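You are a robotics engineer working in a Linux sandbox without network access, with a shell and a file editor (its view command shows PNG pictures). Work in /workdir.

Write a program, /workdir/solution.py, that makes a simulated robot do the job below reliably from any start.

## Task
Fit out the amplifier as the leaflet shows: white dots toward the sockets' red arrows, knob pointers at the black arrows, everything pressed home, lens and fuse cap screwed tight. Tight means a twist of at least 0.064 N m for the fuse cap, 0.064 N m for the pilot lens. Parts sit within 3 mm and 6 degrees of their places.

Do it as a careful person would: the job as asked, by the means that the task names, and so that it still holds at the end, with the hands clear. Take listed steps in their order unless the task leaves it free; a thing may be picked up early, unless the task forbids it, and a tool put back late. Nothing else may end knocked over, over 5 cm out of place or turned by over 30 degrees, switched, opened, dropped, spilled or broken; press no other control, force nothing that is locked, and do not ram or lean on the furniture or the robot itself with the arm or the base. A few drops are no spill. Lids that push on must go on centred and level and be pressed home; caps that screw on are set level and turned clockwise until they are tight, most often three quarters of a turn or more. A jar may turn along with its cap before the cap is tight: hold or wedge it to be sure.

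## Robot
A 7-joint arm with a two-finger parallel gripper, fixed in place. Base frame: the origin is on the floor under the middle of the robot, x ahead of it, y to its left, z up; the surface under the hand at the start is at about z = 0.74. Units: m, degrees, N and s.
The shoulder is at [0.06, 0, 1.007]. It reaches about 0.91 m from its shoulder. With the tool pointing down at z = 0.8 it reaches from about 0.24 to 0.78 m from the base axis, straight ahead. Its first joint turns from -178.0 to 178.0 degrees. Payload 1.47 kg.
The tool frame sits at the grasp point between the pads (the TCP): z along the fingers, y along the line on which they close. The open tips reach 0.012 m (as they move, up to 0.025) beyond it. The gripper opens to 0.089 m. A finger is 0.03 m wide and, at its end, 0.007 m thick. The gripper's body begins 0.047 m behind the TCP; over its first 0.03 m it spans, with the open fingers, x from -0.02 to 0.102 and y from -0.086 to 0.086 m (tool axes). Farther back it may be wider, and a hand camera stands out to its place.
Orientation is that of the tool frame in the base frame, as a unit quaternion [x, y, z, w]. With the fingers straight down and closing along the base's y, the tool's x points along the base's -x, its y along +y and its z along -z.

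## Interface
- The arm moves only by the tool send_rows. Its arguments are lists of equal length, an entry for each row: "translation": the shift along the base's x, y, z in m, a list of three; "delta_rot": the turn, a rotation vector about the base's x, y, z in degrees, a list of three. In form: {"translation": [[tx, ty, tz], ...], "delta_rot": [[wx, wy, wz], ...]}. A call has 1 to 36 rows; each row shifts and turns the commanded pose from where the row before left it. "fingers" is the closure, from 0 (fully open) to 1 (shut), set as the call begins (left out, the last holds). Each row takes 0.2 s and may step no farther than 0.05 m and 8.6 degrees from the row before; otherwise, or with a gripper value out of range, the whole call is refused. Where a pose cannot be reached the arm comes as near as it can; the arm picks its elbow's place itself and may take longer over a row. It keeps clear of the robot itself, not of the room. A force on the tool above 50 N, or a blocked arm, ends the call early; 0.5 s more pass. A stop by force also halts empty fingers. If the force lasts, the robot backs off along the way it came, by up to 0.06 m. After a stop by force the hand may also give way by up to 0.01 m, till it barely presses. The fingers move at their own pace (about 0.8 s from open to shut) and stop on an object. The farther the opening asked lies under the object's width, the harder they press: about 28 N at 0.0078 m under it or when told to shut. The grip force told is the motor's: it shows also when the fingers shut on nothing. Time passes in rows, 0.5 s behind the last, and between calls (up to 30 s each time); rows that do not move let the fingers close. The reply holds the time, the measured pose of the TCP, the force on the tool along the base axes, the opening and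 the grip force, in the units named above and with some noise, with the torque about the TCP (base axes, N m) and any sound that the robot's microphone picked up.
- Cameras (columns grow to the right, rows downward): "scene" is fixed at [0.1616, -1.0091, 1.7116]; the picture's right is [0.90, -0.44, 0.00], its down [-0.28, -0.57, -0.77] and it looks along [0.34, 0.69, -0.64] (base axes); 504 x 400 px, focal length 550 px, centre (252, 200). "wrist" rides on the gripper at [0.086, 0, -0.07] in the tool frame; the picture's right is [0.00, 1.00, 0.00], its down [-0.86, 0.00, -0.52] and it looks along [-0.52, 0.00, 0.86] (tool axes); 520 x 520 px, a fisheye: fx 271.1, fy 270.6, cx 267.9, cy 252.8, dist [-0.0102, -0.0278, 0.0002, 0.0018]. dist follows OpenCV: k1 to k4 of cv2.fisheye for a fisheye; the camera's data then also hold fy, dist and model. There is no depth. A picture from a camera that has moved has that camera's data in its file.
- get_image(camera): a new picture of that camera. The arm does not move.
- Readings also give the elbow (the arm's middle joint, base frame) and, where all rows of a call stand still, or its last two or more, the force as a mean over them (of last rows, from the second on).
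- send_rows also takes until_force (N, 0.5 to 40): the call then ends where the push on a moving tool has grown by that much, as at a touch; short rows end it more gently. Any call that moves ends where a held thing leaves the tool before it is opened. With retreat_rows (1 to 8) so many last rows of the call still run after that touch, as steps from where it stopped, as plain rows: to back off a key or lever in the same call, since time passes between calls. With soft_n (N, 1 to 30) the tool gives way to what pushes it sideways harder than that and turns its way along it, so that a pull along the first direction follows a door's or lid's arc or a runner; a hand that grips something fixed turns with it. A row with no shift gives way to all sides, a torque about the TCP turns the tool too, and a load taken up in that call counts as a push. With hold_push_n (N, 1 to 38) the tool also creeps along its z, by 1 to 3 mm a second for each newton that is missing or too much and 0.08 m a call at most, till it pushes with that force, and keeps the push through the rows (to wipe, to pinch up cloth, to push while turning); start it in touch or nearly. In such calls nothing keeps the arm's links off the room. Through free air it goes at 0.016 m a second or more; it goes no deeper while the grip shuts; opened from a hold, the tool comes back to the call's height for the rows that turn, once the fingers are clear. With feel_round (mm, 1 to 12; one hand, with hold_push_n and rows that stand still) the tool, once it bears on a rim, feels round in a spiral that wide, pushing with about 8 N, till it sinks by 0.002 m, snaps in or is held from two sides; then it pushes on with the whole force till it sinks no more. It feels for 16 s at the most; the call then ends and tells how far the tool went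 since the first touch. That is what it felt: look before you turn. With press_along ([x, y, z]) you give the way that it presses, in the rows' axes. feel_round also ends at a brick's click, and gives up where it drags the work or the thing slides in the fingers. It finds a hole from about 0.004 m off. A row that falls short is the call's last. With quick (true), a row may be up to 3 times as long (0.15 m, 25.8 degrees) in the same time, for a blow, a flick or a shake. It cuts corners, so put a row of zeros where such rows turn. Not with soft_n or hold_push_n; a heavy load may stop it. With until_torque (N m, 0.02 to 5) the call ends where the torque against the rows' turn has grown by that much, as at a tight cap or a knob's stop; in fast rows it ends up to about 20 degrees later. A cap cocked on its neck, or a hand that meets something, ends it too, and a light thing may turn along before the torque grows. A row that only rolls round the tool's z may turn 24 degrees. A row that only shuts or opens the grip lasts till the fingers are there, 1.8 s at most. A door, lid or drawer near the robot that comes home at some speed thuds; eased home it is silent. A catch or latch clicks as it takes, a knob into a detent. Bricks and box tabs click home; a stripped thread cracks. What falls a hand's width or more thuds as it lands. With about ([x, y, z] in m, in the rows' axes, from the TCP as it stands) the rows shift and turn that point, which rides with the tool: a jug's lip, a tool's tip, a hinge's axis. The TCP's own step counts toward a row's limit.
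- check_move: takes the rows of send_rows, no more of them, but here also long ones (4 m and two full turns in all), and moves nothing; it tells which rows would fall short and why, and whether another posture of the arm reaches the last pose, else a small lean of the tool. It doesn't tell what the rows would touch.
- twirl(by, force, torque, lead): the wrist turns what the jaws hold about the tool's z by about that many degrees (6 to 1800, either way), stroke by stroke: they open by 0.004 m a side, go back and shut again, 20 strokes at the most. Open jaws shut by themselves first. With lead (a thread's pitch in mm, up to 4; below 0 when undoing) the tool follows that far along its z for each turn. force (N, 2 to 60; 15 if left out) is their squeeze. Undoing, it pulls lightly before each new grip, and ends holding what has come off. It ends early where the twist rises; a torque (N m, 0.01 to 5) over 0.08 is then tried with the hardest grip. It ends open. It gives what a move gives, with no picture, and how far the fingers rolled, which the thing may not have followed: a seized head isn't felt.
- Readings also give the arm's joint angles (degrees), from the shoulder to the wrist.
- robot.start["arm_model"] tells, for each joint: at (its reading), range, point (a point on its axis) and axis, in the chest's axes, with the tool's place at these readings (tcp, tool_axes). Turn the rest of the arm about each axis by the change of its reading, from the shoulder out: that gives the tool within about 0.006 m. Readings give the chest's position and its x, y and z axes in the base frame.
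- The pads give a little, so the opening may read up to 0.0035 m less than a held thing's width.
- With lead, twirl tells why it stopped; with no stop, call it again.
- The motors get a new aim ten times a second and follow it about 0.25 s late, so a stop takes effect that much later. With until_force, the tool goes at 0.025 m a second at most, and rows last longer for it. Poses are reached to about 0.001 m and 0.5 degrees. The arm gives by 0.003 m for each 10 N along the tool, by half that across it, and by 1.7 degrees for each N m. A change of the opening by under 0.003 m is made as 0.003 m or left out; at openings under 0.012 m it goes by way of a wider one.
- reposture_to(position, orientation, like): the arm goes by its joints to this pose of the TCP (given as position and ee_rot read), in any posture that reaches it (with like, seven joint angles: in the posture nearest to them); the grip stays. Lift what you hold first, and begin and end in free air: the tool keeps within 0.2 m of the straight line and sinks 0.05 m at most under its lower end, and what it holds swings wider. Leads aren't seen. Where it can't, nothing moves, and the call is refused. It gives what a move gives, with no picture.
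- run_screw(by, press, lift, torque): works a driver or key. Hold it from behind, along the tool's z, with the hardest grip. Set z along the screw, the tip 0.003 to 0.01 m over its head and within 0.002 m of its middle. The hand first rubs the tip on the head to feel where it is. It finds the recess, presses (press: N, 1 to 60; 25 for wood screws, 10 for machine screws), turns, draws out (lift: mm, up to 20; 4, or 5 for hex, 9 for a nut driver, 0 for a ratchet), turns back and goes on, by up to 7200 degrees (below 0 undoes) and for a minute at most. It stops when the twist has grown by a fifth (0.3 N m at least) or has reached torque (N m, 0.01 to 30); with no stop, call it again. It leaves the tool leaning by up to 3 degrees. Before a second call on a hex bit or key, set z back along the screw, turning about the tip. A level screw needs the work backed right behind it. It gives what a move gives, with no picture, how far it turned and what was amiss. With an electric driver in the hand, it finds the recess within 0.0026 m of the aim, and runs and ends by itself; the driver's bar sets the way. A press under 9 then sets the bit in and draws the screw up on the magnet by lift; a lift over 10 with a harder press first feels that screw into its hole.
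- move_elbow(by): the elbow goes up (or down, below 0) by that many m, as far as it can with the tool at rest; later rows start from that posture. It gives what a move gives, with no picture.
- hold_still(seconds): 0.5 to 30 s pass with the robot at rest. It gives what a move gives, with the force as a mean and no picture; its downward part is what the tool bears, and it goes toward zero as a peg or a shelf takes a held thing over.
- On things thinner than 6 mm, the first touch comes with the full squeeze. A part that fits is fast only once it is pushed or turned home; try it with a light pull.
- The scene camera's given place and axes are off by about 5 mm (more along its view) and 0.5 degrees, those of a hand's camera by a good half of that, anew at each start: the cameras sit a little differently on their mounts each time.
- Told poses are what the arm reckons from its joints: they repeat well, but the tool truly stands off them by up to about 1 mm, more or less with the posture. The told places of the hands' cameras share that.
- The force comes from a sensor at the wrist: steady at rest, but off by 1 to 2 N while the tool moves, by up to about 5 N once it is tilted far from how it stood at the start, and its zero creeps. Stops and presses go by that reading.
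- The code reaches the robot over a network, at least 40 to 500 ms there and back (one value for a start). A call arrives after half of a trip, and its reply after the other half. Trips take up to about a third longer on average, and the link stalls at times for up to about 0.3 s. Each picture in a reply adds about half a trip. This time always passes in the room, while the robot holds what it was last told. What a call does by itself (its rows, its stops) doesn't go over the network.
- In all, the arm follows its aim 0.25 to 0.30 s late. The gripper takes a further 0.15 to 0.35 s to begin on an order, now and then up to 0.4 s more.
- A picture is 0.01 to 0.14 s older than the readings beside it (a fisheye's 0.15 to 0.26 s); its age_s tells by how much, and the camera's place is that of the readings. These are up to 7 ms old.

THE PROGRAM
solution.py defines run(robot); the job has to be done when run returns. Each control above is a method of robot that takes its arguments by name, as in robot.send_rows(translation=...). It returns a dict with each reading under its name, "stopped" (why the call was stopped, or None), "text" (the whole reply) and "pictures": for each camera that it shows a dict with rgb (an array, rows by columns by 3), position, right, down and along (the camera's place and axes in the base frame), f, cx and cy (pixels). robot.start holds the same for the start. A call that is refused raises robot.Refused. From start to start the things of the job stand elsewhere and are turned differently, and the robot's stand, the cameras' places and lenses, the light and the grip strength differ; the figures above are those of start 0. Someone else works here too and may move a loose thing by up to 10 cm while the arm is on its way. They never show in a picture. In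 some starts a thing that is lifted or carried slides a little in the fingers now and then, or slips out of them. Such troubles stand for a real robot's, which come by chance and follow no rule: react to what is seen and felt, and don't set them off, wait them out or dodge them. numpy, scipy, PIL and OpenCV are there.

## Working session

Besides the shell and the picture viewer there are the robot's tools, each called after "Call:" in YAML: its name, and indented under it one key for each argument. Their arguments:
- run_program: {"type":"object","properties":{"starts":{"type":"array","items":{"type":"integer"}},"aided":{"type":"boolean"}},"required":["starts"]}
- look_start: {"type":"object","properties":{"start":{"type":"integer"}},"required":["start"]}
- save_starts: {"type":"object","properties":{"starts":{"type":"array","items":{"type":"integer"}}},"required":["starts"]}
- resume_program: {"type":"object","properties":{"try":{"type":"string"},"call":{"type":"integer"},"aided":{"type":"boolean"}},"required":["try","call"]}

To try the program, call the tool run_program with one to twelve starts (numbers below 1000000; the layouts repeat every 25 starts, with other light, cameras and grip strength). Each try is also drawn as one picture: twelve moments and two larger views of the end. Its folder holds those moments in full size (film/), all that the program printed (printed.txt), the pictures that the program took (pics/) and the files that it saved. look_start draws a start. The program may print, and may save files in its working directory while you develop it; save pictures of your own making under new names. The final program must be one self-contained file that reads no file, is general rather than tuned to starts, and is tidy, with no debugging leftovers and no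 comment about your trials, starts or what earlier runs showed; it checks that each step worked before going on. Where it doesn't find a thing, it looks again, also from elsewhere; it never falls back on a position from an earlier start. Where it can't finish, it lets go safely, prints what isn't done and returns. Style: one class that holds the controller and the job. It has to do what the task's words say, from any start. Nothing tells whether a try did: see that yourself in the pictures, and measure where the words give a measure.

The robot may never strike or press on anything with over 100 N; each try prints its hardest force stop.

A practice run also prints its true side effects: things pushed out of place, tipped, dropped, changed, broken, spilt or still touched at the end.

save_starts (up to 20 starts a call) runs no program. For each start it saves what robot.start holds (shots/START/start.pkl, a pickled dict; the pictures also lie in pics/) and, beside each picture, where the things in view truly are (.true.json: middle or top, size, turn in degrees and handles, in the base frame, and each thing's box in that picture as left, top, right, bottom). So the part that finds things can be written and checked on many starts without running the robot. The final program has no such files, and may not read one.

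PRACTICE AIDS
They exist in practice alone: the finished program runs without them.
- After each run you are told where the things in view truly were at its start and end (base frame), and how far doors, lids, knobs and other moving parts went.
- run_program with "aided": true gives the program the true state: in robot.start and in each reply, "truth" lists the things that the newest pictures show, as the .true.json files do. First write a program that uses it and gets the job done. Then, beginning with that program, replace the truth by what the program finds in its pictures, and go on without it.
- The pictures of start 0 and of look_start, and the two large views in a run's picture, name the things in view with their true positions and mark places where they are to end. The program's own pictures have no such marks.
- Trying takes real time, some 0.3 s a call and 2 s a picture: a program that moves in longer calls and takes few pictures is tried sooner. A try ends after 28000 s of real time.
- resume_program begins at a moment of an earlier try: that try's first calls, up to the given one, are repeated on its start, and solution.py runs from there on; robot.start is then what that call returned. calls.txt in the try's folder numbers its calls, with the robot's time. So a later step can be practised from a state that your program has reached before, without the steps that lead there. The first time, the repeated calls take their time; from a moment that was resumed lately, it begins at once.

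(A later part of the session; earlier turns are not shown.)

```bash
cd /workdir && cat src/00_head.py src/10_util.py src/20_kit.py src/22_parts.py src/24_holds.py
```

```text
"""Fits out the valve amplifier kit, step by step as its leaflet shows.

Lengths are in mm and angles in degrees; a pose is a 4 x 4 matrix in the robot's base frame.
The kit's own frame lies under the middle of the chassis, with x to its back and y to its left.
A part's own frame lies at its foot, with z along its axis.
"""
from types import SimpleNamespace

import cv2
import numpy as np
from scipy.optimize import least_squares
from scipy.spatial.transform import Rotation

X, Y, Z = np.eye(3)
STANDOFF = 50.0  # how far back the hand waits before it closes in on a part
# Where in the hand camera's picture a target may lie, as directions in the tool's axes.
WIDE_AIMS = ((-0.3, 0, 1), (0.1, 0, 1), (-0.25, 0.55, 1), (-0.25, -0.55, 1))
# Where to try for a hole: so far along the pads and across them.
PROBES = [(1.7, 0), (-1.7, 0), (0, 1.4), (0, -1.4), (3.4, 0), (-3.4, 0), (1.7, 1.4), (-1.7, -1.4), (1.7, -1.4),
          (-1.7, 1.4), (5.1, 0), (-5.1, 0), (6.8, 0), (-6.8, 0)]
TIGHT, FIRM = 0.095, 0.125  # twists in N m: the least that counts as tight, and that at which a stroke ends
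LEAD = 1.5  # how far the lens and the fuse cap sink in a turn
HOP = 3.0  # the forfeit for laying a part down and taking it anew


# ---------------------------------------------------------------------------------- geometry

def unit(v):
    v = np.asarray(v, float)
    return v / (np.linalg.norm(v, axis=-1, keepdims=True) + 1e-12)


def pose(p=(0, 0, 0), rot=np.eye(3)):
    p, rot = np.asarray(p, float), np.asarray(rot, float)
    out = np.zeros(np.broadcast_shapes(p.shape[:-1], rot.shape[:-2]) + (4, 4))
    out[..., :3, :3], out[..., :3, 3], out[..., 3, 3] = rot, p, 1
    return out


def turn(axis, degrees=1.0):
    """The pose, or poses, of a turn about an axis through the origin."""
    vector = np.asarray(axis, float) * np.asarray(degrees, float)[..., None]
    rot = Rotation.from_rotvec(vector.reshape(-1, 3), degrees=True).as_matrix()
    return pose(rot=rot.reshape(vector.shape + (3,)))


def along(p, axis, side=X):
    """The pose at p with its z along the axis and its x as near to the side as can be."""
    z = unit(axis)
    y = unit(np.cross(z, np.asarray(side) + 1e-6 * np.array([1, 2, 3])))
    return pose(p, np.stack(np.broadcast_arrays(np.cross(y, z), y, z), -1))


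def apply(frame, points):
    points = np.asarray(points, float)
    if points.ndim == 1:
        return frame[..., :3, :3] @ points + frame[..., :3, 3]
    return points @ np.swapaxes(frame[..., :3, :3], -1, -2) + frame[..., None, :3, 3]


def invert(frame):
    rot = np.swapaxes(frame[..., :3, :3], -1, -2)
    return pose(-(rot @ frame[..., :3, 3:])[..., 0], rot)


def heading(v):
    return np.degrees(np.arctan2(v[..., 1], v[..., 0]))


def level(degrees):
    a = np.radians(degrees)
    return np.stack([np.cos(a), np.sin(a), np.zeros_like(a)], -1)


def lean(v):
    return np.degrees(np.arccos(np.clip(unit(v)[..., 2], -1, 1)))


def wrap(degrees):
    return (degrees + 180) % 360 - 180


def grid(*axes):
    return [a.ravel() for a in np.meshgrid(*[np.asarray(a, float) for a in axes], indexing="ij")]


def box(x0, x1, y0, y1, z0, z1):
    """A solid is a pose and its half sizes: three for a box, radius and half length for a cylinder."""
    return pose(((x0 + x1) / 2, (y0 + y1) / 2, (z0 + z1) / 2)), np.array([x1 - x0, y1 - y0, z1 - z0]) / 2


def cylinder(x, y, radius, z0, z1):
    return pose((x, y, (z0 + z1) / 2)), np.array([radius, (z1 - z0) / 2])


def placed(frame, solids):
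    return [(frame @ at, half) for at, half in solids]


def distance(points, solids, limit=30.0):
    """Signed distance of points (..., 3) from the nearest solid, up to the limit."""
    flat = points.reshape(-1, 3).astype(np.float32)
    out = np.full(len(flat), limit, np.float32)
    low, high = flat.min(0, initial=np.inf), flat.max(0, initial=-np.inf)
    for at, half in solids:
        reach = np.abs(at[:3, :3]) @ (half if len(half) == 3 else half[[0, 0, 1]]) + limit
        a, b = at[:3, 3] - reach, at[:3, 3] + reach
        if (a > high).any() or (b < low).any():
            continue
        near = np.flatnonzero((flat[:, 2] < b[2]) & (flat[:, 0] > a[0]) & (flat[:, 0] < b[0])
                              & (flat[:, 1] > a[1]) & (flat[:, 1] < b[1]))
        local = ((flat[near] - at[:3, 3]) @ at[:3, :3]).T
        if len(half) == 2:
            local = np.stack([np.hypot(local[0], local[1]), local[2]])
        over = np.abs(local) - half[:, None]
        gap = np.sqrt((np.maximum(over, 0) ** 2).sum(0)) + np.minimum(over.max(0), 0)
        out[near] = np.minimum(out[near], gap)
    return out.reshape(points.shape[:-1])


def clearance(frames, balls, solids, limit=20.0):
    """The least gap between the solids and balls (x, y, z, radius) that ride on each of the frames."""
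    gaps = distance(apply(frames, balls[:, :3]), solids, limit + balls[:, 3].max()) - balls[:, 3]
    return np.minimum(gaps.min(-1), limit)


# ---------------------------------------------------------------------------------- the arm

LINKS = np.array([[0, 0, 0], [0, 0, 293], [52.5, 0, 0], [-77.5, 0, 342.5], [0, 0, 0], [-76, 0, 97], [0, 0, 149.8]])
JOINT_LOW = np.array([-170, -110, -170, 29, -168, -90, -168])
JOINT_HIGH = np.array([170, 112, 170, 175, 168, 160, 168])
HALF_TURN = turn(Z, 180)


def forward(shoulder, joints):
    """The tool's pose and the places of the seven joints."""
    frame, places = pose(shoulder), []
    for i, link in enumerate(LINKS):
        frame = frame @ turn(Y if i % 2 else Z, joints[..., i])
        places.append(frame[..., :3, 3])
        frame = frame @ pose(link)
    return frame @ HALF_TURN, np.stack(places, -2)


def arm_plane(shoulder, tools, roll):
    """For given angles of the last joint: the first, second and fourth joint and the wrist's axis."""
    c, s = np.cos(roll)[..., None], np.sin(roll)[..., None]
    x, y, z, p = (tools[..., :3, i] for i in range(4))
    wrist = p - shoulder - (LINKS[5, 2] + LINKS[6, 2]) * z - LINKS[5, 0] * (s * y - c * x)
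    upper, fore = 1j * LINKS[2, 0] + LINKS[1, 2], 1j * LINKS[3, 0] + LINKS[3, 2]
    goal = 1j * np.hypot(wrist[..., 0], wrist[..., 1]) + wrist[..., 2]
    bend = (abs(goal) ** 2 - abs(upper) ** 2 - abs(fore) ** 2) / (2 * abs(upper) * abs(fore))
    elbow = np.arccos(np.clip(bend, -1, 1)) + np.angle(upper / fore)
    pitch = np.angle(goal / (upper + fore * np.exp(1j * elbow)))
    swing = np.arctan2(wrist[..., 1], wrist[..., 0])
    axis = -s * x - c * y
    ahead = axis[..., 0] * np.cos(swing) + axis[..., 1] * np.sin(swing)
    return swing, pitch, elbow, axis, ahead * np.sin(pitch + elbow) + axis[..., 2] * np.cos(pitch + elbow)


def inverse(shoulder, tools):
    """All postures with the elbow up that reach the tool poses, and the pose that each belongs to."""
    rolls = np.radians(np.linspace(JOINT_LOW[6], JOINT_HIGH[6], 29))
    skew = arm_plane(shoulder, tools[:, None], rolls)[4]
    which, step = np.nonzero(skew[:, :-1] * skew[:, 1:] <= 0)
    tools, low, high, sign = tools[which], rolls[step], rolls[step + 1], np.sign(skew[which, step])
    for _ in range(12):
        roll = (low + high) / 2
        swing, pitch, elbow, axis, skew = arm_plane(shoulder, tools, roll)
        low, high = np.where(skew * sign > 0, roll, low), np.where(skew * sign > 0, high, roll)
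    fore = (turn(Z, np.degrees(swing)) @ turn(Y, np.degrees(pitch + elbow)))[:, :3, :3]
    axis, z = np.einsum("nij,ni->nj", fore, axis), np.einsum("nij,ni->nj", fore, tools[:, :3, 2])
    twist = np.arctan2(-axis[:, 0], axis[:, 1])
    nod = np.arctan2(z[:, 0] * np.cos(twist) + z[:, 1] * np.sin(twist), z[:, 2])
    joints = np.degrees(np.stack([swing, pitch, 0 * swing, elbow, twist, nod, roll], -1))
    good = ((joints > JOINT_LOW) & (joints < JOINT_HIGH)).all(1) & (np.abs(joints[:, 5]) > 14)
    return joints[good], which[good]


def arm_balls(places):
    """Centres and radii of balls that cover the arm from its elbow to its flange."""
    fore = [places[..., 3, :] + t * (places[..., 5, :] - places[..., 3, :]) for t in np.linspace(0, 1, 6)]
    wrist = [places[..., 5, :] + t * (places[..., 6, :] - places[..., 5, :]) for t in (0.3, 0.6)]
    return np.stack(fore + wrist, -2), np.array([85, 90, 85, 80, 80, 80, 75, 60])


def fingertips(opening):
    """How far the tips reach beyond the grasp point."""
    return np.sqrt(55 ** 2 - (opening / 2 - 9) ** 2) - 30.3


def hand_balls(opening):
    """Balls (x, y, z, radius) in the tool frame that cover the fingers, the gripper and the camera."""
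    inner, tip = opening / 2, fingertips(opening)
    crank = np.arcsin((inner - 9) / 55) + 0.42
    finger = [(x, inner + 3.5, tip - back, 3.5) for x in (-12, -4, 4, 12) for back in (3, 10)]
    finger += [(x, inner + 3.5, tip - back, 3.5) for x in (-12, 12) for back in (17, 24, 32)]
    finger += [(x, inner + 7.5, tip - back, 6.5) for x in (-3, 3) for back in (15, 25, 35)]
    finger += [(x, inner + 10, tip - 44, 8) for x in (-8, 8)]
    finger += [(0, inner + 18, tip - 49, 10), (0, inner + 26, tip - 59, 10)]
    finger += [(0, 35 + length * np.sin(crank), length * np.cos(crank) - 90.7, 9.5) for length in (22, 36, 50)]
    body = [(x, y, -56, 11) for x in (-14, 14) for y in (-39, -20, 0, 20, 39)]
    body += [(0, y, z, r) for y in (-28, 0, 28) for z, r in ((-74, 27), (-97, 30))]
    body += [(0, y, -122, 36) for y in (-12, 12)] + [(0, 0, -150, 43), (0, 0, -178, 56), (0, -44, -158, 12)]
    body += [(x, y, z, 11) for x, z in ((-33, -88), (-46, -88), (-46, -106)) for y in (-8, 8)]
    body += [(90, 0, -80, 22), (68, 0, -105, 12), (52, 0, -120, 12)]
    return np.array(finger + [(x, -y, z, r) for x, y, z, r in finger] + body)


# ---------------------------------------------------------------------------------- pictures

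def project(view, points):
    """Pixel columns and rows of points in a view."""
    local = (points - view.pose[:3, 3]) @ view.pose[:3, :3]
    x, y, z = local[..., 0], local[..., 1], local[..., 2]
    if view.dist is None:
        scale = 1 / np.maximum(z, 1e-3)
    else:
        r = np.hypot(x, y) + 1e-9
        t = np.minimum(np.arctan2(r, z), 1.6)
        k, t2 = view.dist, t * t
        scale = t * (1 + t2 * (k[0] + t2 * (k[1] + t2 * (k[2] + t2 * k[3])))) / r
    return np.stack([view.fx * x * scale + view.cx, view.fy * y * scale + view.cy], -1)


def sample(image, pixels):
    """An image's values at pixels (..., 2); zero outside of it."""
    count = pixels.size // 2
    flat = np.zeros((-(-count // 1024) * 1024, 2), np.float32)
    flat[:count] = pixels.reshape(-1, 2)
    values = cv2.remap(image, flat.reshape(-1, 1024, 2), None, cv2.INTER_LINEAR)
    return values.reshape(len(flat), -1)[:count].reshape(pixels.shape[:-1] + image.shape[2:])


def plan_view(frame, half_x, half_y, step):
    """A raster of points in a frame's x-y plane, with rows along x and columns along y."""
    x, y = np.meshgrid(np.arange(-half_x, half_x + 1e-6, step), np.arange(-half_y, half_y + 1e-6, step), indexing="ij")
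    return apply(frame, np.stack([x, y, 0 * x], -1))


def pixel_rays(view, step):
    """The directions in which every step-th pixel of a view looks."""
    rows, columns = np.mgrid[:view.rgb.shape[0]:step, :view.rgb.shape[1]:step] + (step - 1) / 2
    x, y = (columns - view.cx) / view.fx, (rows - view.cy) / view.fy
    r = np.hypot(x, y) + 1e-9
    t = np.arctan(r) if view.dist is None else r
    for _ in range(0 if view.dist is None else 5):
        t = r / (1 + np.polyval([*view.dist[::-1], 0], t * t))
    return np.stack([x / r * np.sin(t), y / r * np.sin(t), np.cos(t)], -1) @ view.pose[:3, :3].T


def enlarge(image, view):
    """An image brought to the size of a view's picture."""
    return cv2.resize(image, view.rgb.shape[1::-1], interpolation=cv2.INTER_NEAREST)


def cast(origin, rays, solids):
    """How far each ray goes till it meets a solid, and which one that is."""
    flat = rays.reshape(-1, 3).astype(np.float32)
    depth, which = np.full(len(flat), 5000, np.float32), np.full(len(flat), -1)
    for index, (at, half) in enumerate(solids):
        offset, size = at[:3, 3] - origin, np.linalg.norm(half)
        span = np.linalg.norm(offset)
        near = np.flatnonzero(flat @ offset >= (np.sqrt(span ** 2 - size ** 2) if span > size else -span))
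        o, d = -offset @ at[:3, :3], flat[near] @ at[:3, :3] + 1e-9
        faces = 3 if len(half) == 3 else 1
        walls = [(side * half[-faces:] - o[-faces:]) / d[:, -faces:] for side in (-1, 1)]
        enter, leave = np.minimum(*walls).max(1), np.maximum(*walls).min(1)
        if len(half) == 2:
            a, b = (d[:, :2] ** 2).sum(1), d[:, :2] @ o[:2]
            root = np.sqrt(np.maximum(b * b - a * (o[:2] @ o[:2] - half[0] ** 2), 0))
            enter, leave = np.maximum(enter, (-b - root) / a), np.minimum(leave, (root - b) / a)
        hit = (enter < leave) & (enter > 0) & (enter < depth[near])
        depth[near[hit]], which[near[hit]] = enter[hit], index
    return depth.reshape(rays.shape[:-1]), which.reshape(rays.shape[:-1])


# ---------------------------------------------------------------------------------- the kit

TABLE, BOARD, PLATE, SOCKET_TOP = 740.0, 748.0, 804.0, 818.6
PANEL = (-90.05, -44.2, -153.0, 153.0)
SOCKETS = [(62, -32), (62, 32), (-8, 125), (-8, 62), (-8, -46), (-8, -100)]
BUSHES = [(-8, -11), (-8, -135)]
SHAFTS = [(-64, 120), (-64, 65), (-64, 10)]
LAMP, HOLDER = (-64, -55), (-64, -118)
RINGS = [(60, 225), (60, 300), (135, 225), (-10, -225), (60, -225), (135, -225)]
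POSTS = [(13, -305), (137, -305)]
FUSE_STAND = (-75, -210)
STANDS = {"guard": pose((75, -305, BOARD)), "fuse": pose((*FUSE_STAND, BOARD + 1))}
VALVE_FOOT = 805.5

GROUND = [box(-1500, 1500, -1500, 1500, 600, TABLE), box(-110, 190, -350, 350, 700, BOARD)]
HOLDERS = ([cylinder(x, y, 14.5, BOARD, 762) for x, y in RINGS] + [cylinder(x, y, 7.5, BOARD, 774) for x, y in POSTS]
           + [cylinder(*FUSE_STAND, 7.5, BOARD, 760)])
CHASSIS = [box(-95, 95, -160, 160, BOARD, PLATE),
           box(50, 76, 75, 147, PLATE, 871), box(50, 76, -147, -75, PLATE, 871),
           box(37, 89, 83, 139, PLATE, 863), box(37, 89, -139, -83, PLATE, 863)]
FITTINGS = ([cylinder(x, y, 17.3, PLATE, SOCKET_TOP) for x, y in SOCKETS]
            + [cylinder(x, y, 7.5, PLATE, 817) for x, y in BUSHES]
            + [cylinder(x, y, 3.2, PLATE, 821) for x, y in SHAFTS]
            + [cylinder(*LAMP, 6.5, PLATE, 819), cylinder(*HOLDER, 6.5, PLATE, 824)])
LEAFLET_FACE = pose((321, -267, 867)) @ turn(Y, 35.8)
LEAFLET = [(LEAFLET_FACE, np.array([10, 229, 165])), box(300, 412, -496, -38, TABLE, 850)]
BEHIND_LEAFLET = [(LEAFLET_FACE @ pose(42 * X), np.array([42, 222, 165]))]
SHIRT = [cylinder(320, 130, 92, TABLE, 812), cylinder(245, 160, 44, TABLE, 775), cylinder(320, 55, 46, TABLE, 790)]
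SURROUNDINGS = LEAFLET + SHIRT + [box(-115, 85, 518, 950, TABLE, 1005), box(110, 360, 570, 950, TABLE, 830)]
LABEL = box(-108, -93, 238, 344, BOARD, BOARD + 0.3)
LEADS = box(105, 420, 392, 640, TABLE, TABLE + 4)
TABLE_TOP = (-365, 425, -605, 900)
REGIONS = [((20, 0, 0), (360, 590)), ((0, 0, 0), (95, 160))]  # where parts are sought: round the chassis and on it
< truncated lines 311-341 >
...e", "gold", "black"]), (True, CHASSIS[1:], ["black", "grey"]),
             (True, FITTINGS, ["white", "black", "gold"])]


def likelihoods(colour, board, glare):
    """How likely each pixel's colour is for each material, given the pixels that show the board and those of glare."""
    likely = {"any": 10.0}
    for name, modes in COLOURS.items():
        modes = np.float32(modes)
        if name == "board" and board.sum() > 4000:
            modes[:, 1:3] += np.clip(np.median(colour[board][::5, 1:], 0) - modes[0, 1:3], -0.04, 0.04)
        squares = [cv2.transform(((colour - mode[:3]) / mode[3:]) ** 2, np.ones((1, 3), np.float32)) for mode in modes]
        likely[name] = sum(np.exp(-0.5 * square) / (2 * mode[3:].prod()) for square, mode in zip(squares, modes))
    for name in ("cream", "white", "metal", "chrome", "gold"):
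        likely[name] += np.float32(1200 if name == "cream" else 600) * glare
    return likely


def round_kind(name, count, key, bands, outline):
    """A part that is round about its axis.

    A band (z0, r0, z1, r1, material) is a strip of its coloured surface, listed from the foot's middle outward
    and up; the outline's corners (z, r) give its silhouette and, as cylinders, the room that it takes.
    The key is the colour by which it is sought, at the height "show"; "least" is the quality of a fit that counts.
    Its spots (place, normal, area, material) and edges (place, direction, two normals, length) are laid over views.
    """
    height, radius = outline[-1][0], max(r for _, r in outline)
    pitch, spots, edges = max(radius / 3.6, 2), [], []
    for z0, r0, z1, r1, material in bands:
        length = np.hypot(z1 - z0, r1 - r0)
        rows = max(1, round(length / pitch))
        for t in (np.arange(rows) + 0.5) / rows:
            z, r = z0 + t * (z1 - z0), r0 + t * (r1 - r0)
            count_round = 2 * max(2, round(np.pi * r / pitch))
            for out in level((np.arange(count_round) + 0.5) * 360 / count_round):
                normal = ((z1 - z0) * out - (r1 - r0) * Z) / length
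                if out[0] > 0 or r0 != r1:
                    area = 2 * np.pi * r * length / rows / count_round
                    spots.append((*(r * out + z * Z), *normal, area, MATERIALS.index(material)))
    for (z0, r0), (z1, r1) in zip(outline, outline[1:]):
        length = np.hypot(z1 - z0, r1 - r0)
        if z1 - z0 > 0.9 * length > 0 and r0 > 0.7 * radius:
            rows = max(1, round(length / 6))
            edges += [(0, side * (r0 + t * (r1 - r0)), z0 + t * (z1 - z0), 0, side * (r1 - r0) / length, 1,
                       1, 0, 0, 1, 0, 0, length / rows) for t in (np.arange(rows) + 0.5) / rows for side in (-1, 1)]
    for z0, r0, z1, r1, _ in bands:
        if r0 == r1 > 0.7 * radius:
            edges += [(*(r0 * out + z * Z), *np.cross(Z, out), *out, 0, 0, end, np.pi * r0 / 8)
                      for z, end in ((z0, -1), (z1, 1)) for out in level(np.arange(11.0, 360, 22.5))]
    solids = [cylinder(0, 0, max(r0, r1), z0, z1) for (z0, r0), (z1, r1) in zip(outline, outline[1:]) if z1 > z0]
    stations = [(z0 + t * (z1 - z0), r0 + t * (r1 - r0)) for (z0, r0), (z1, r1) in zip(outline, outline[1:])
                if z1 > z0 for t in np.linspace(0, 1, 2 + int((z1 - z0) / 14))]
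    skin = np.array([r * out + z * Z for z, r in stations for out in level(np.arange(0.0, 360, 45))])
    return SimpleNamespace(name=name, count=count, key=key, round=True, keyed=outline[0][1] < radius / 2, standing=None,
                           height=height, radius=radius, show=min(1.3 * radius, 28), least=0.4, dot=22,
                           spots=np.array(spots), edges=np.array(edges), solids=solids, skin=skin)


def valve_kind(name, count, colour, base, glass, anode):
    """A valve: a base of some colour between two heights, the outline of its glass, and the heights of its anode."""
    (low, high), (shoulder, radius), (top, crown) = base, *glass[-2:]
    bands = [(4, 9, low - 1, 9, "any"), (low, 10, low, 15.3, colour), (low, 15.3, high, 15.3, colour),
             (anode[0], 6, anode[1], 6, "grey"), (shoulder, radius - 1, top - 2, crown + 1, "grey"),
             (top - 2, crown + 1, top, 0, "grey")]
    outline = [(0, 4), (3, 4), (3, 10), (low, 10), (low, 15.3), (high, 15.3)] + glass
    return round_kind(name, count, colour, bands, outline)


def collar(kind, bands):
    """The well coloured bands round a valve's white dot, as a kind of their own."""
    kind.collar = round_kind(kind.name, 0, kind.key, bands, [(z, r) for z0, r, z1, _, _ in bands for z in (z0, z1)])


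def standing_shield():
    """A standing shield's side mirrors the table; its lid with the dark hole is what shows."""
    bands = [(0, 19.5, 77, 19.5, "any"), (78, 19, 78, 7.5, "metal"), (78, 5, 78, 0, "dark")]
    kind = round_kind("shield", 0, "dark", bands, [(0, 19.5), (78, 19.5)])
    kind.spots = kind.spots[kind.spots[:, 5] > 0.5]
    kind.spots[:, 6] *= np.where(kind.spots[:, 7] == MATERIALS.index("dark"), 8, 0.4)
    hole = [(*(5.8 * out + 78 * Z), *np.cross(Z, out), *Z, *Z, 8) for out in level(np.arange(0.0, 360, 22.5))]
    kind.edges, kind.show = np.vstack([kind.edges[kind.edges[:, 2] > 40], hole]), 78
    return kind


def guard_kind():
    def rod(a, b, width, material="black"):
        length = np.linalg.norm(np.subtract(b, a))
        rows = round(length / 9)
        return [(*(a + t * np.subtract(b, a)), 0, 0, 0, width * length / rows, MATERIALS.index(material))
                for t in (np.arange(rows) + 0.5) / rows]

    spots, edges = [], []
    for side in (-1, 1):
        for dx, dy in ((2.6, 0), (-2.6, 0), (0, 2.6), (0, -2.6)):
            spots += rod((62 * side + dx, dy, 0), (62 * side + dx, dy, 99), 4)
        spots += rod((-52, 21 * side, 52), (52, 21 * side, 52), 4) + rod((-67, 21 * side, 100), (67, 21 * side, 100), 4)
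        for x in range(-50, 51, 10):
            spots += rod((x, 21 * side, 54), (x, 21 * side, 99), 1.5)
        edges += [(x, 22 * side, 101, 1, 0, 0, 0, 0, 1, 0, side, 0, 8) for x in range(-64, 65, 8)]
        edges += [(68 * side, y, 101, 0, 1, 0, 0, 0, 1, side, 0, 0, 6) for y in range(-18, 19, 6)]
    spots += [(x, y, 101, 0, 0, 1, 100, MATERIALS.index("grey")) for x in range(-63, 64, 9) for y in (-17, -6, 6, 17)]
    solids = [cylinder(x, 0, 4, 0, 99) for x in (-62, 62)]
    solids += [box(-68, 68, -22, 22, 98, 101), box(-52, 52, -22, 22, 50, 99)]
    skin = [(x, 0, z) for x in (-62, 62) for z in range(0, 99, 11)]
    skin += [(x, y, z) for y in (-22, 22) for z, end in ((50, 52), (67, 52), (84, 52), (101, 68))
             for x in np.linspace(-end, end, 9)]
    return SimpleNamespace(name="guard", count=1, key="black", round=False, keyed=False, standing=None,
                           height=101, radius=70, show=28, least=0.5,
                           spots=np.array(spots), edges=np.array(edges), solids=solids, skin=np.array(skin, float))


GUARD = guard_kind()
RECTIFIER = valve_kind("rectifier", 1, "rust", (12, 32),
                       [(32, 15), (50, 18.5), (82, 18.5), (88, 17.5), (99, 8)], (40, 81))
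PREAMP = valve_kind("preamp valve", 2, "red", (13, 33.5), [(33.5, 14), (60, 14), (70, 7)], (41, 52))
POWER = valve_kind("power valve", 2, "black", (13, 33.5), [(33.5, 14.8), (80, 14.6), (90, 7)], (41, 73))
CAPACITOR = round_kind("capacitor", 1, "blue", [
    (4, 9, 12, 9, "any"), (13, 10, 13, 15.3, "black"), (13, 15.3, 24.5, 15.3, "black"), (24.5, 16.4, 80, 16.4, "blue"),
    (80, 16.4, 80, 13, "blue"), (80, 13, 80, 0, "metal")],
    [(0, 4), (3, 4), (3, 10), (13, 10), (13, 15.3), (24.5, 15.3), (24.5, 16.4), (80, 16.4)])
SHIELD = round_kind("shield", 2, "metal", [
    (0, 0, 0, 18, "grey"), (0, 19.5, 77, 19.5, "metal"), (78, 19, 78, 5, "metal"), (78, 4, 78, 0, "dark")],
    [(0, 19.5), (78, 19.5)])
KNOB = round_kind("knob", 3, "cream", [
    (0, 0, 0, 11.6, "cream"), (0, 11.6, 17, 11.6, "cream"), (17, 11.6, 17, 0, "cream")], [(0, 11.6), (17, 11.6)])
CAP = round_kind("fuse cap", 1, "black", [
    (0, 0, 0, 10.4, "black"), (0, 10.4, 23, 10.4, "black"), (24, 10.4, 24, 5.5, "black"), (24, 5, 24, 0, "white")],
    [(0, 10.4), (24, 10.4)])
LENS = round_kind("lens", 1, "red", [
    (0, 0, 0, 7, "wine"), (0, 7.5, 0, 10.4, "metal"), (0, 10.4, 12, 10.4, "chrome"), (12, 10.4, 12, 8.6, "metal"),
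    (12, 8.6, 17, 6, "red"), (17, 6, 19, 0, "red")], [(0, 10.4), (12, 10.4), (12, 8.6), (17, 6), (19, 2)])
FUSE = round_kind("fuse", 1, "metal", [
    (0, 3, 6, 3, "chrome"), (6, 2.8, 26, 2.8, "any"), (26, 3, 32, 3, "chrome"), (32, 3, 32, 0, "metal")],
    [(0, 3), (32, 3)])
SHIELD.standing, SHIELD.least, KNOB.least, CAPACITOR.dot = standing_shield(), 0.3, 0.3, 19
collar(RECTIFIER, [(13, 15.3, 31, 15.3, "rust")])
collar(PREAMP, [(14, 15.3, 32.5, 15.3, "red")])
collar(POWER, [(14, 15.3, 32.5, 15.3, "black")])
collar(CAPACITOR, [(14, 15.3, 24.5, 15.3, "black"), (24.5, 16.4, 50, 16.4, "blue")])
STANDERS = [SHIELD, KNOB, CAP, LENS]  # the parts that stand on their own feet
KINDS = [GUARD, CAPACITOR, PREAMP, RECTIFIER, SHIELD, KNOB, POWER, CAP, LENS, FUSE]


def middle(kind, at):
    return apply(at, kind.height / 2 * Z)


def upturned(kind, at):
    """The pose of a part that lies in the same place with its ends swapped."""
    return at @ pose(kind.height * Z) @ turn(X, 180)


# ---------------------------------------------------------------------------------- ways to hold the parts

def find_holds(kind, width, opening, frame, marks, enough, anchors, pitches, pads):
    """Tool poses in a part's frame that close the fingers along a frame's y, their widths and their forfeits.

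    The marks in that frame's x-z plane are where the pads can bear; so many of them are enough for a firm hold.
    An anchor comes to lie on the pads so far aside of their middle and so deep behind their tips.
    """
    anchor, pitch, flip, pad = grid(range(len(anchors)), pitches, (0, 180), range(len(pads)))
    corner = np.where(np.sin(np.radians(2 * pitch + 1)) * (90 - flip) > 0, 1, -1)
    side, depth = np.array(pads)[pad.astype(int)].T
    tip = fingertips(width)
    tools = (pose(np.array(anchors)[anchor.astype(int)]) @ turn(Y, 180 + pitch) @ turn(Z, flip)
             @ pose(np.stack([-corner * side, 0 * side, depth - tip], -1)))
    x, _, z = np.moveaxis(apply(invert(tools), marks), -1, 0)
    bearing = np.clip(np.min([15 - np.abs(x), tip - z - width / 25, z - tip + 36], 0) / min(4, width / 4), 0, 1)
    firm = bearing.sum(1) / enough
    tools = frame @ tools
    lever = np.linalg.norm(apply(tools, (0, 0, tip - 10)) - 0.55 * kind.height * Z, axis=1)
    forfeits = (4 * np.maximum(1 - firm, 0) + lever / 70 + np.abs(side) / 25 + np.maximum(5 - depth, 0) * (width > 10)
                + 2 * np.maximum(-clearance(tools, hand_balls(width), kind.solids) - 0.8, 0))
    keep = (firm > 0.55) & (clearance(tools, hand_balls(opening), kind.solids) > 1) & (
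        (side == 0) | (pitch % 90 > 0) | ((pitch == 0) & (kind in (CAP, LENS))))
    return tools[keep], np.full(keep.sum(), width), forfeits[keep]


def grips(opening, rolls, *found):
    """A set of holds, how far the fingers open for them, and the turns of the part that leave it as it is."""
    holds, widths, forfeits = (np.concatenate(column) for column in zip(*found))
    return SimpleNamespace(opening=opening, rolls=rolls, holds=holds, widths=widths, forfeits=forfeits)


def resting(kind, turns):
    """The poses in which a part, turned so, rests on a floor with its middle over the origin."""
    poses = turns @ pose(-kind.height / 2 * Z)
    return pose(-apply(poses, kind.skin)[..., 2].min(-1)[..., None] * Z) @ poses


def set_handling(kind, width, barrel, anchors, tilt):
    """Adds to a round kind the poses in which it lies and the ways to hold it.

    The usual holds are firm ones on its barrel. The spare ones, shallow or near its ends, get it out of tight places.
    """
    def holds(across, span, enough, anchors, pitches, pads):
        marks = np.outer(np.arange(*span), Z)
        return find_holds(kind, across, opening, np.eye(4), marks, enough, np.outer(anchors, Z), pitches, pads)

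    kind.anchors, kind.width, opening = anchors, width, width + (8 if width > 10 else 12)
    pads = PADS + [(-7, 7), (-10, 5), (0, 5)] * (kind.height < 30) + [(0, 2), (13, 1.5)] * (width < 10)
    enough = min(19, 0.65 * (barrel[1] - barrel[0]))
    kind.usual = grips(opening, turn(Z, np.arange(0, 360, 15)),
                       holds(width, barrel, enough, anchors, np.arange(0, 181, 15), pads))
    kind.spares = [grips(opening, turn(Z, np.arange(0, 360, 7.5)), *(
        holds(across, span, 0.55 * enough, np.arange(span[0] - 7, span[1] + 8, 6), np.arange(30, 151, 15), SPARE_PADS)
        for across, span in [(width, barrel)] + [(30.6, (13, 33))] * (kind in (RECTIFIER, PREAMP))))]
    kind.rests = resting(kind, turn(Z, np.arange(0, 360, 30)) @ turn(Y, -tilt))
    if kind in (KNOB, CAP, LENS):
        kind.rests = pose(7 * Z) @ kind.rests  # so that a finger's corner may reach below them


def set_guard_handling(kind):
    """The guard is held across its barred sides or between its top and its lower rails; as a last resort by a leg."""
    def holds(step, pads):
        x, z = grid(np.arange(-50, 51, 5), np.arange(52, 101, 4))
        anchors = [(x, 0, z) for x in np.arange(-40, 41, 4 * step) for z in (76, 88)]
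        sides = find_holds(kind, 44, 60, np.eye(4), np.stack([x, 0 * x, z], -1), 20,
                           anchors, np.arange(-120, 121, 15), pads)
        x, z = grid(np.arange(-51, 52), (-21, 21))
        anchors = [(x, 0, z) for x in np.arange(-30, 31, 3 * step) for z in (-18, 18)]
        rails = find_holds(kind, 51, 60, pose((0, 0, 75.5)) @ turn(X, 90), np.stack([x, 0 * x, z], -1), 19,
                           anchors, np.arange(0, 360, 15), pads)
        return grips(60, rolls, sides, rails)

    rolls = turn(Z, np.array([0, 180]))
    legs = [find_holds(kind, 8, 24, pose(62 * X) @ turn(Z, roll), np.outer(np.arange(99), Z), 24,
                       np.outer((16, 25, 32), Z), np.arange(30, 151, 15), PADS[:2]) for roll in range(0, 360, 20)]
    kind.usual, kind.spares = holds(5, PADS), [holds(2, [(0, 5), (0, 20), (10, 4)]), grips(24, rolls, *legs)]
    lying = turn(Z, np.arange(0, 360, 30))[:, None] @ np.array([turn(X, 90), turn(Y, 90)])
    kind.rests = resting(kind, lying.reshape(-1, 4, 4))


PADS, SPARE_PADS = [(0, 8), (0, 14), (7, 7), (10, 5)], [(0, 3.5), (0, 5), (0, 8), (10, 4)]
set_handling(RECTIFIER, 37, (50, 85), (62, 72), 86)
set_handling(CAPACITOR, 32.8, (25, 80), (38, 52, 66), 90)
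set_handling(PREAMP, 28, (34, 61), (40, 50), 93)
set_handling(POWER, 29.6, (14, 81), (30, 52, 68), 91)
set_handling(SHIELD, 39, (0, 78), (20, 42, 64), 90)
set_handling(KNOB, 23.2, (0, 17), (6, 10.5, 13), 90)
set_handling(CAP, 20.8, (0, 24), (12, 17), 90)
set_handling(LENS, 20.8, (0, 12), (6, 9.8), 75)
set_handling(FUSE, 6, (14, 32), (27,), 90)
set_guard_handling(GUARD)
```

```bash
cd /workdir && cat src/60_plan.py src/70_skills.py
```

```text
    # ------------------------------------------------------------------------------ planning holds

    def ease(self, tools, opening, solids):
        """How awkward it is to bring the open hand to each of the tool poses and away again; inf where it can't."""
        shape, tools = tools.shape[:-2], tools.reshape(-1, 4, 4)
        slant, balls = lean(-tools[:, :3, 2]), hand_balls(opening)
        cost, live = np.full(len(tools), np.inf), np.flatnonzero(slant < 78)
        joints = np.zeros((len(tools), 7))
        joints[live], cost[live] = self.postures(tools[live], solids)
        gap, margin = np.full(len(tools), 5.0), 3.0 * (balls[:, 2] < -30)
        for back, up in ((0, 0), (12, 0), (28, 0), (STANDOFF, 0), (0, 18), (0, 45)):
            live = np.flatnonzero(np.isfinite(cost))
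            if len(live) == 0:
                break
            frames = pose(up * Z) @ tools[live] @ pose(-back * Z)
            gap[live] = np.minimum(gap[live], clearance(frames, balls + np.outer(margin, (0, 0, 0, 1)), solids, 5.0))
            cost[gap < 0.8] = np.inf
            if back + up > 40:
                others, which = inverse(self.shoulder, frames)
                cost[np.setdiff1d(live, live[which[np.abs(others - joints[live[which]]).max(1) < 35]])] = np.inf
        return (cost + (slant / 60) ** 2 + 0.12 * (5 - gap) ** 2).reshape(shape)

    def posture(self, tool, near):
        """The posture for a tool pose that is nearest to another."""
        joints = inverse(self.shoulder, tool[None])[0]
        apart = np.abs(joints - near).max(1)
        if not (apart < 50).any():
            raise RuntimeError("a place is out of the arm's reach")
        return joints[apart.argmin()]

    def approach(self, tool, standoff, solids, opening=None):
        """Goes to the standoff pose in a posture from which the tool pose is easily reached, and sets the fingers."""
        joints, cost = self.postures(tool[None], solids)
        if not np.isfinite(cost[0]):
            raise RuntimeError("a place is out of the arm's reach")
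        if opening and abs(opening - self.opening) > 1:
            self.grip(opening)
        self.travel(self.posture(standoff, joints[0]), solids)
        if opening == 0:
            self.grip(0)

    def table_spots(self, part, count):
        """Handy places on the bare table."""
        solids = [solid for solid in self.solids(part) if solid[1][0] < 1000]
        room = distance(self.bare + 10 * Z, solids, 90)
        reach = np.linalg.norm((self.bare - self.shoulder)[:, :2], axis=1)
        way = np.linalg.norm(self.bare - self.amp[:3, 3] - PLATE * Z, axis=1)
        order, chosen = np.argsort(np.abs(reach - 470) + way / 3 - room), []
        for spot in self.bare[order[room[order] > 20 + part.kind.height / 2]]:
            if len(chosen) < count and all(np.linalg.norm(spot - other) > 130 for other in chosen):
                chosen.append(spot)
        if not chosen:
            raise RuntimeError("there is no bare place on the table")
        return pose(chosen)

    @staticmethod
    def forfeits(part, grips):
        """What each hold forfeits, and more where one like it has gone wrong with this part."""
        return grips.forfeits + sum(1.5 * (grips.holds[:, :3, 2] @ hold[:3, 2] > 0.99) for hold in part.failed)

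    def ease_of(self, grips, poses, solids):
        """The ease of every hold on a part in each of the poses."""
        return self.ease(poses[:, None] @ grips.holds, grips.opening, solids)

    @staticmethod
    def make_hop(part, grips, hold, cost, start, end, **more):
        return SimpleNamespace(part=part, hold=grips.holds[hold], width=grips.widths[hold], opening=grips.opening,
                               cost=cost, start=start, end=end, **more)

    def rests(self, part):
        return (self.table_spots(part, 3)[:, None] @ part.kind.rests).reshape(-1, 4, 4)

    def plan_hop(self, part, goals, surcharges, solids):
        """The next hop that brings a part toward any of the goals, by way of the table where one hold won't do."""
        grips = part.kind.usual
        starts, rests, forfeits = part.at @ grips.rolls, self.rests(part), self.forfeits(part, grips)
        take, put, lay = (self.ease_of(grips, poses, solids) for poses in (starts, goals, rests))
        ends = put = put + surcharges
        for _ in range(2):
            onward = (lay + ends.min(0) + forfeits).min(1) + HOP
            ends = np.vstack([put, lay + onward[:, None]])
        total = take.min(0) + ends.min(0) + forfeits
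        hold = total.argmin()
        end = ends[:, hold].argmin()
        return self.make_hop(part, grips, hold, total[hold], starts[take[:, hold].argmin()],
                             np.concatenate([goals, rests])[end], final=end < len(goals))

    def plan_escape(self, part, solids):
        """The hop that brings a part out of a tight place onto the bare table, in a spare hold."""
        for grips in part.kind.spares:
            starts, rests = part.at @ grips.rolls, self.rests(part)
            take, lay = (self.ease_of(grips, poses, solids) for poses in (starts, rests))
            total = take.min(0) + lay.min(0) + self.forfeits(part, grips)
            hold = total.argmin()
            if np.isfinite(total[hold]):
                break
        start, end = starts[take[:, hold].argmin()], rests[lay[:, hold].argmin()]
        return self.make_hop(part, grips, hold, total[hold], start, end, final=False)

    def plan_screw(self, part, goal, solids):
        """The hop that sets a standing cap on its thread with room to turn it, and the angle of a stroke."""
        grips, step = part.kind.usual, 5
        clear = clearance(grips.holds, hand_balls(grips.opening), [box(-300, 300, -300, 300, -99, 0)]) > 0.8
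        usable = np.flatnonzero(clear & (lean(-grips.holds[:, :3, 2]) < 31))  # a steeper hand spoils the torque reading
        holds, starts, ends = grips.holds[usable], part.at @ grips.rolls, goal @ turn(Z, np.arange(0, 360, step))
        take, put = (self.ease(poses[:, None] @ holds, grips.opening, solids) for poses in (starts, ends))
        joints = self.postures((ends[:, None] @ holds).reshape(-1, 4, 4), solids)[0].reshape(put.shape + (7,))
        smooth = np.where(np.abs(joints - np.roll(joints, 1, 0)).max(2) < 3 * step, 0, np.inf)
        forfeits = 2 * self.forfeits(part, grips)[usable] + lean(-holds[:, :3, 2]) / 30
        worst, totals, strokes = put, [], np.arange(step, 121, step)
        for steps, stroke in enumerate(strokes, 1):
            worst = np.maximum(worst, np.roll(put, steps, 0) + np.roll(smooth, steps - 1, 0))
            totals.append(worst + forfeits + (300 / stroke if stroke >= 25 else np.inf))
        total = np.array(totals) + take.min(0)
        stroke, roll, hold = np.unravel_index(total.argmin(), total.shape)
        return self.make_hop(part, grips, usable[hold], total.min(), starts[take[:, hold].argmin()], ends[roll],
                             final=True, least=np.min(totals), stroke=float(strokes[stroke]))

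    def plan_fit(self, part, goal, solids):
        """The hop that takes a standing part to its place, turned just so unless it is a shield."""
        kind, grips = part.kind, part.kind.usual
        starts, ends = part.at @ grips.rolls, goal @ grips.rolls
        take, put = (self.ease_of(grips, poses, solids) for poses in (starts, ends))
        put += 2 * self.forfeits(part, grips) + lean(-grips.holds[:, :3, 2]) / 15
        total = put + (take.min(0) if kind is SHIELD else take)
        roll, hold = np.unravel_index(total.argmin(), total.shape)
        start = starts[take[:, hold].argmin() if kind is SHIELD else roll]
        return self.make_hop(part, grips, hold, total.min(), start, ends[roll], final=True, least=put.min())

    def plan_nudge(self, part, solids):
        """The best way for the shut fingers to roll a lying part or push it lengthways: a tool pose and a shift."""
        kind, best = part.kind, (np.inf, None, None)
        if not kind.round:
            return best[1:]
        axis, centre = unit(part.at[:3, 2] * [1, 1, 0]), middle(kind, part.at)
        crests = apply(part.at, np.outer(kind.anchors, Z)) + kind.width / 2 * Z
        options = [(crests, 28 * way, 14 * way) for way in (np.cross(Z, axis), np.cross(axis, Z))]
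        options += [([centre - (kind.height / 2 + 13) * way - 5 * Z], (run + 6) * way, run * way)
                    for way in (axis, -axis) for run in (20, 45)]
        azimuth, slant, roll = grid(np.arange(0, 360, 45), (0, 15, 30, 45), (0, 180))
        skin = apply(along(part.at[:3, 3], part.at[:3, 2], Z), kind.skin)
        upper = skin[skin[:, 2] > centre[2] - 4]
        tried = [way for place, way in part.nudges if np.linalg.norm(place - centre) < 8]
        for tips, shift, travel in options:
            gaps = distance(skin + 3 * Z + np.linspace(0, 1, 5)[:, None, None] * travel, solids).min(1)
            if gaps.min() < min(gaps[0], 0) - 1 or any(way @ unit(shift) > 0.9 for way in tried):
                continue
            side = unit(shift) if tips is crests else np.cross(Z, axis)
            hands = along((0, 0, 0), -(turn(Z, azimuth) @ turn(Y, slant))[:, :3, 2], side) @ turn(Z, roll)
            tools = (pose(tips)[:, None] @ hands @ pose(-fingertips(0) * Z)).reshape(-1, 4, 4)
            cost = np.max([self.ease(pose(share * shift) @ tools, 0, solids) for share in (0, 0.5, 1)], 0)
            cost += np.tile(slant, len(tips)) / 10
            afterwards = self.ease_of(kind.usual, pose(travel) @ part.at @ kind.usual.rolls, solids).min()
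            room = distance(upper + travel + 8 * Z, solids, 20).mean()
            total = cost.min() + min(afterwards, 12) - room
            if total < best[0]:
                best = total, tools[cost.argmin()], shift
        return best[1:]

    def stands(self, part, solids, shunned):
        """Poses, away from a shunned part, in which a part can stand in the open, and a surcharge on each hold."""
        kind, grips = part.kind, part.kind.usual
        if kind.keyed:
            places = self.bench @ pose([(x, y, BOARD + 1) for x, y in RINGS])
            column = np.array([(0, 0, z, kind.radius) for z in range(32, 130, 10)])
            places = places[clearance(places, column, self.part_solids(part)) > 3]
        else:
            places = self.table_spots(part, 3)
        if shunned is not part:
            places = places[np.linalg.norm(places[:, :3, 3] - middle(shunned.kind, shunned.at), axis=1) > 130]
        if lean(part.at[:3, 2]) < 8:
            places = places[np.linalg.norm((places - part.at)[:, :3, 3], axis=1) > 30]
        if len(places) == 0 or kind in (GUARD, FUSE):
            return self.rests(part), 0
        goals, slant = places[:, None] @ grips.rolls, lean(-grips.holds[:, :3, 2])
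        onward = self.ease(goals[:, ::3, None] @ grips.holds[slant < 1], grips.opening, solids).min(2)
        crowding = 45 - distance(places[:, :3, 3] + 25 * Z, self.part_solids(part), 45)
        surcharges = np.minimum(onward, 4).mean(1) + np.where(np.isfinite(onward).any(1), 0, 6) + crowding / 10
        goals, surcharges = goals.reshape(-1, 4, 4), np.repeat(surcharges, len(grips.rolls))
        if kind.height < 30:
            tipped = goals @ pose(Z) @ resting(kind, turn(Y, -28))
            goals, surcharges = np.concatenate([goals, tipped]), np.concatenate([surcharges, surcharges + 2])
        return goals, surcharges[:, None] + kind.keyed * slant / 45

    # ------------------------------------------------------------------------------ skills

    def take(self, hop):
        """Grips a part as planned and lifts it; tells whether it was still there."""
        part, kind, tool = hop.part, hop.part.kind, hop.start @ hop.hold
        standoff = tool @ pose(-STANDOFF * Z)
        self.hop = hop
        self.approach(tool, standoff, self.solids(), hop.opening)
        if not self.confirm(part):
            return False
        if self.move(tool, step=5, until_force=7):
            if np.linalg.norm((self.tool() - tool)[:3, 3]) > 3.5:
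                self.move(standoff)
                raise RuntimeError(f"the fingers met something on their way to the {kind.name}")
            self.shift(Z)
        self.grip(hop.width - 9)
        if abs(self.width() + 1 - hop.width) > min(4.5, hop.width / 2):
            self.grip(hop.opening)
            self.move(standoff)
            raise RuntimeError(f"the fingers missed the {kind.name}")
        self.in_hand = pose((invert(self.tool()) @ tool)[:3, 3] * [1, 0, 1]) @ invert(hop.hold)
        self.held, self.held_width, part.at = part, self.width(), None
        self.load = np.c_[apply(self.in_hand, kind.skin), np.full(len(kind.skin), 2.0)]
        self.heard.discard("snap")
        if self.shift(40 * Z, step=5, until_force=15):
            self.check_hold()
            self.move(tool, step=2)
            self.let_go(hop.start)
            raise RuntimeError(f"the {kind.name} didn't come free")
        self.check_hold()
        return True

    def confirm(self, part):
        """Tells from the standoff whether a part still is where it was seen; it isn't doubted twice at one place."""
        view, centre, support = self.snap(), middle(part.kind, part.at), self.support(part)
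        self.hide([view], part)
        here = self.refine(part.kind, part.at, [view], support, (0.5, 0.5, 0.5, 1, 1, 0), 3)[0]
        near = self.refine(part.kind, part.at, [view], support, (3, 3, 3, 3, 3, 0))[0]
        if here > max(0.15, near - 0.15) or any(np.linalg.norm(centre - place) < 4 for place in part.doubts):
            return True
        part.doubts.append(centre)
        return False

    def check_hold(self):
        """Notes where a part that has slipped out will have landed."""
        if self.width() < self.held_width - 3:
            part, at = self.held, self.tool() @ self.in_hand
            part.at = pose((self.ground(middle(part.kind, at)) - apply(at, part.kind.skin)[:, 2].min()) * Z) @ at
            self.held, self.load = None, np.zeros((0, 4))
            raise RuntimeError(f"the {part.kind.name} slipped out of the fingers")

    def above(self, goal):
        """How far the held part is above a pose."""
        return (self.tool() @ self.in_hand - goal)[2, 3]

    def lower(self, goal, entry):
        """Carries the held part over a pose and lowers it till it touches, which it may from the entry height on."""
        tool = goal @ invert(self.in_hand)
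        self.approach(tool, pose((entry + 28) * Z) @ tool, self.solids())
        self.check_hold()
        if not self.move(pose((entry + 4) * Z) @ tool, step=5, until_force=5):
            self.move(pose(-9 * Z) @ tool, step=1.2, until_force=4)
        self.check_hold()

    def probe(self, goal, lengthways, sideways):
        """Lifts the held part a little and lowers it again, so far aside of a pose; tells how high it lands."""
        tool = goal @ invert(self.in_hand)
        across, height = unit(tool[:3, 1] * [1, 1, 0]), self.above(goal)
        aside = pose(lengthways * np.cross(Z, across) + sideways * across) @ tool
        heights = np.linspace(height + 4, -6, min(int(height / 1.2) + 8, 30))
        self.follow(np.concatenate([[pose(4 * Z) @ self.aim], pose(np.outer(heights, Z)) @ aside]), until_force=4)
        self.check_hold()
        return self.above(goal)

    def seat(self, goal, entry, rim, force=0):
        """Lowers the held part into its place; while it lands above the rim height, pushes or tries a little aside."""
        self.lower(goal, entry)
        if self.above(goal) > entry + 8:
            raise RuntimeError(f"the {self.held.kind.name} touched too early")
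        for aside in [(0, 0)] + PROBES:
            if any(aside):
                self.probe(goal, *aside)
            if force and self.above(goal) > rim:
                self.push(force, self.above(goal) - rim / 2)
                self.check_hold()
            if self.above(goal) < rim:
                return
        raise RuntimeError(f"the {self.held.kind.name} didn't go into its place")

    def let_go(self, at):
        """Opens the fingers round the held part, which is then at that pose, and draws back."""
        part = self.held
        self.grip(self.hop.opening)
        part.at, self.held, self.load = at, None, np.zeros((0, 4))
        self.move(self.aim @ pose(-STANDOFF * Z), step=10)

    def set_down(self, at):
        """Puts the held part down: a standing valve in its ring, anything else on the ground."""
        kind = self.held.kind
        if (kind.keyed or kind in (GUARD, FUSE)) and lean(at[:3, 2]) < 1:
            self.seat(at, 13 if kind.round else 26, 6)
        else:
            self.lower(at, 4)
        self.let_go(at)

    def lay_aside(self):
        """Puts the held part on the bare table: upright if it stands by itself, else as flat as the hand allows."""
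        kind = self.held.kind
        yaw, tip, roll = grid(np.arange(0, 360, 30), (0, 10, 20, 30) + (90,) * (kind in STANDERS), (0, 180))
        turns = turn(Y, tip - 90) @ turn(Z, roll) if kind.round else turn(X, 90 - tip) @ turn(Z, roll)
        rests = self.table_spots(self.held, 3)[:, None] @ resting(kind, turn(Z, yaw) @ turns)
        cost = self.ease(rests @ invert(self.in_hand), self.hop.opening, self.solids()) + (tip < 90) * (HOP + tip / 5)
        if not np.isfinite(cost).any():
            raise RuntimeError(f"no place to lay the {kind.name} down")
        rest = rests[np.unravel_index(cost.argmin(), cost.shape)]
        self.lower(rest, 25)
        self.let_go(rest)

    def nudge(self, part):
        """Rolls or pushes a part a little way into the open; tells whether there was a way to."""
        tool, shift = self.plan_nudge(part, self.solids(part))
        if tool is None:
            return False
        part.nudges.append((middle(part.kind, part.at), unit(shift)))
        self.approach(tool, pose(45 * Z) @ tool, self.solids(), 0)
        if not self.move(pose(8 * Z) @ tool, step=5, until_force=4):
            self.move(pose(-3 * Z) @ tool, step=0.8, until_force=2.5)
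        if abs(unit(shift) @ part.at[:3, 2]) < 0.3:
            self.shift(shift, step=1.2, still=3, hold_push_n=4, press_along=[0, 0, -1])
        else:
            self.shift(shift, step=1.6, until_force=8)
            self.shift(-2 * unit(shift))
        self.shift(6 * Z, step=1)
        self.shift(40 * Z)
        return True

    def twist(self, axis, degrees, step=5.0, rise=0.0, **options):
        """Turns the hand about an upright axis."""
        shares = np.linspace(0, 1, int(np.clip(np.ceil(abs(degrees) / step), 1, 36)) + 1)[1:]
        path = pose(axis + np.outer(rise * shares, Z)) @ turn(Z, degrees * shares) @ pose(-axis) @ self.aim
        return self.follow(path, **options)

    def torque(self, axis):
        """The torque on the tool about an upright axis."""
        force = self.rest()
        return self.reading["moment"][2] + np.cross(self.tool()[:3, 3] - axis, force)[2] / 1000

    def turned(self, start):
        """How far the hand has turned clockwise since it was at a pose."""
        return wrap(heading((start @ invert(self.aim))[:, 0]))

    def catch_thread(self, hop, entry, rim):
        """Sets the held cap on its neck and turns it till it withstands a light pull; tells where the turn began."""
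        axis = hop.end[:3, 3]
        self.lower(hop.end, entry)
        for aside in [(0, 0)] + PROBES:
            if (self.probe(hop.end, *aside) if any(aside) else self.above(hop.end)) < rim:
                start = self.aim
                self.shift(-1.2 * Z)
                cocked = self.twist(axis, -min(hop.stroke, 50), step=3, until_torque=0.1)
                if not cocked and self.shift(6 * Z, step=0.5, until_force=4):
                    return start
                self.twist(axis, self.turned(start))
        raise RuntimeError(f"the {self.held.kind.name} didn't catch its thread")

    def tighten(self, axis, start, stroke, zero):
        """One stroke on a thread, in small steps once it gets stiff, up to a firm twist; gives the last torque."""
        small_steps, torque = 0, zero
        while stroke - self.turned(start) > 1 and torque - zero < FIRM:
            left = stroke - self.turned(start)
            if small_steps:
                stopped = self.twist(axis, -min(left, 2))
            else:
                stopped = self.twist(axis, -left, step=2.5, rise=-left * LEAD / 360, until_torque=0.09)
            torque = self.torque(axis)
            small_steps = 4 if stopped or torque - zero > FIRM / 2 else max(small_steps - 1, 0)
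        return torque

    def push(self, limit, depth):
        """Presses straight down till something snaps home, the force reaches the limit or the tool has sunk so deep.

        The arm gives outward under the load, so the aim leans toward the shoulder and yields to any side force.
        """
        zero, force, start = self.rest(), np.zeros(3), self.tool()
        inward = unit((self.shoulder - start[:3, 3]) * [1, 1, 0])
        for _ in range(14):
            if force[2] > limit - 1.5 or "snap" in self.heard or (start - self.tool())[2, 3] > depth:
                break
            step = min(0.6 * (limit - force[2]), 5 if limit > 20 else 2.5)
            self.shift(step * (0.3 * inward - Z) + 0.3 * force * [1, 1, 0], step=2, still=2)
            force = self.reading["force"] - zero
        self.move(self.tool(), step=4)

    def press(self, point, force=0):
        """Touches a point from above with the shut fingertips, and presses on it with up to that force.

        Tells how far above the point the tips came to rest.
        """
        solids = [solid for solid in self.solids() if distance(point[None] - 2 * Z, [solid])[0] > 0]
        slant, roll = grid((0, 10, 20), np.arange(0, 360, 15))
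        outward = unit((point - self.shoulder) * [1, 1, 0])
        tools = along(point, np.tan(np.radians(slant))[:, None] * outward - Z, level(roll)) @ pose(-fingertips(0) * Z)
        tool = tools[(self.ease(pose(6 * Z) @ tools, 0, solids) + slant).argmin()]
        self.approach(tool, pose(25 * Z) @ tool, self.solids(), 0)
        if not self.move(pose(9 * Z) @ tool, step=5, until_force=5):
            self.move(pose(-8 * Z) @ tool, step=0.6, until_force=3)
        if force:
            self.push(force, 12)
        height = (self.tool() - tool)[2, 3]
        self.move(pose(25 * Z) @ tool, step=10)
        return height
```

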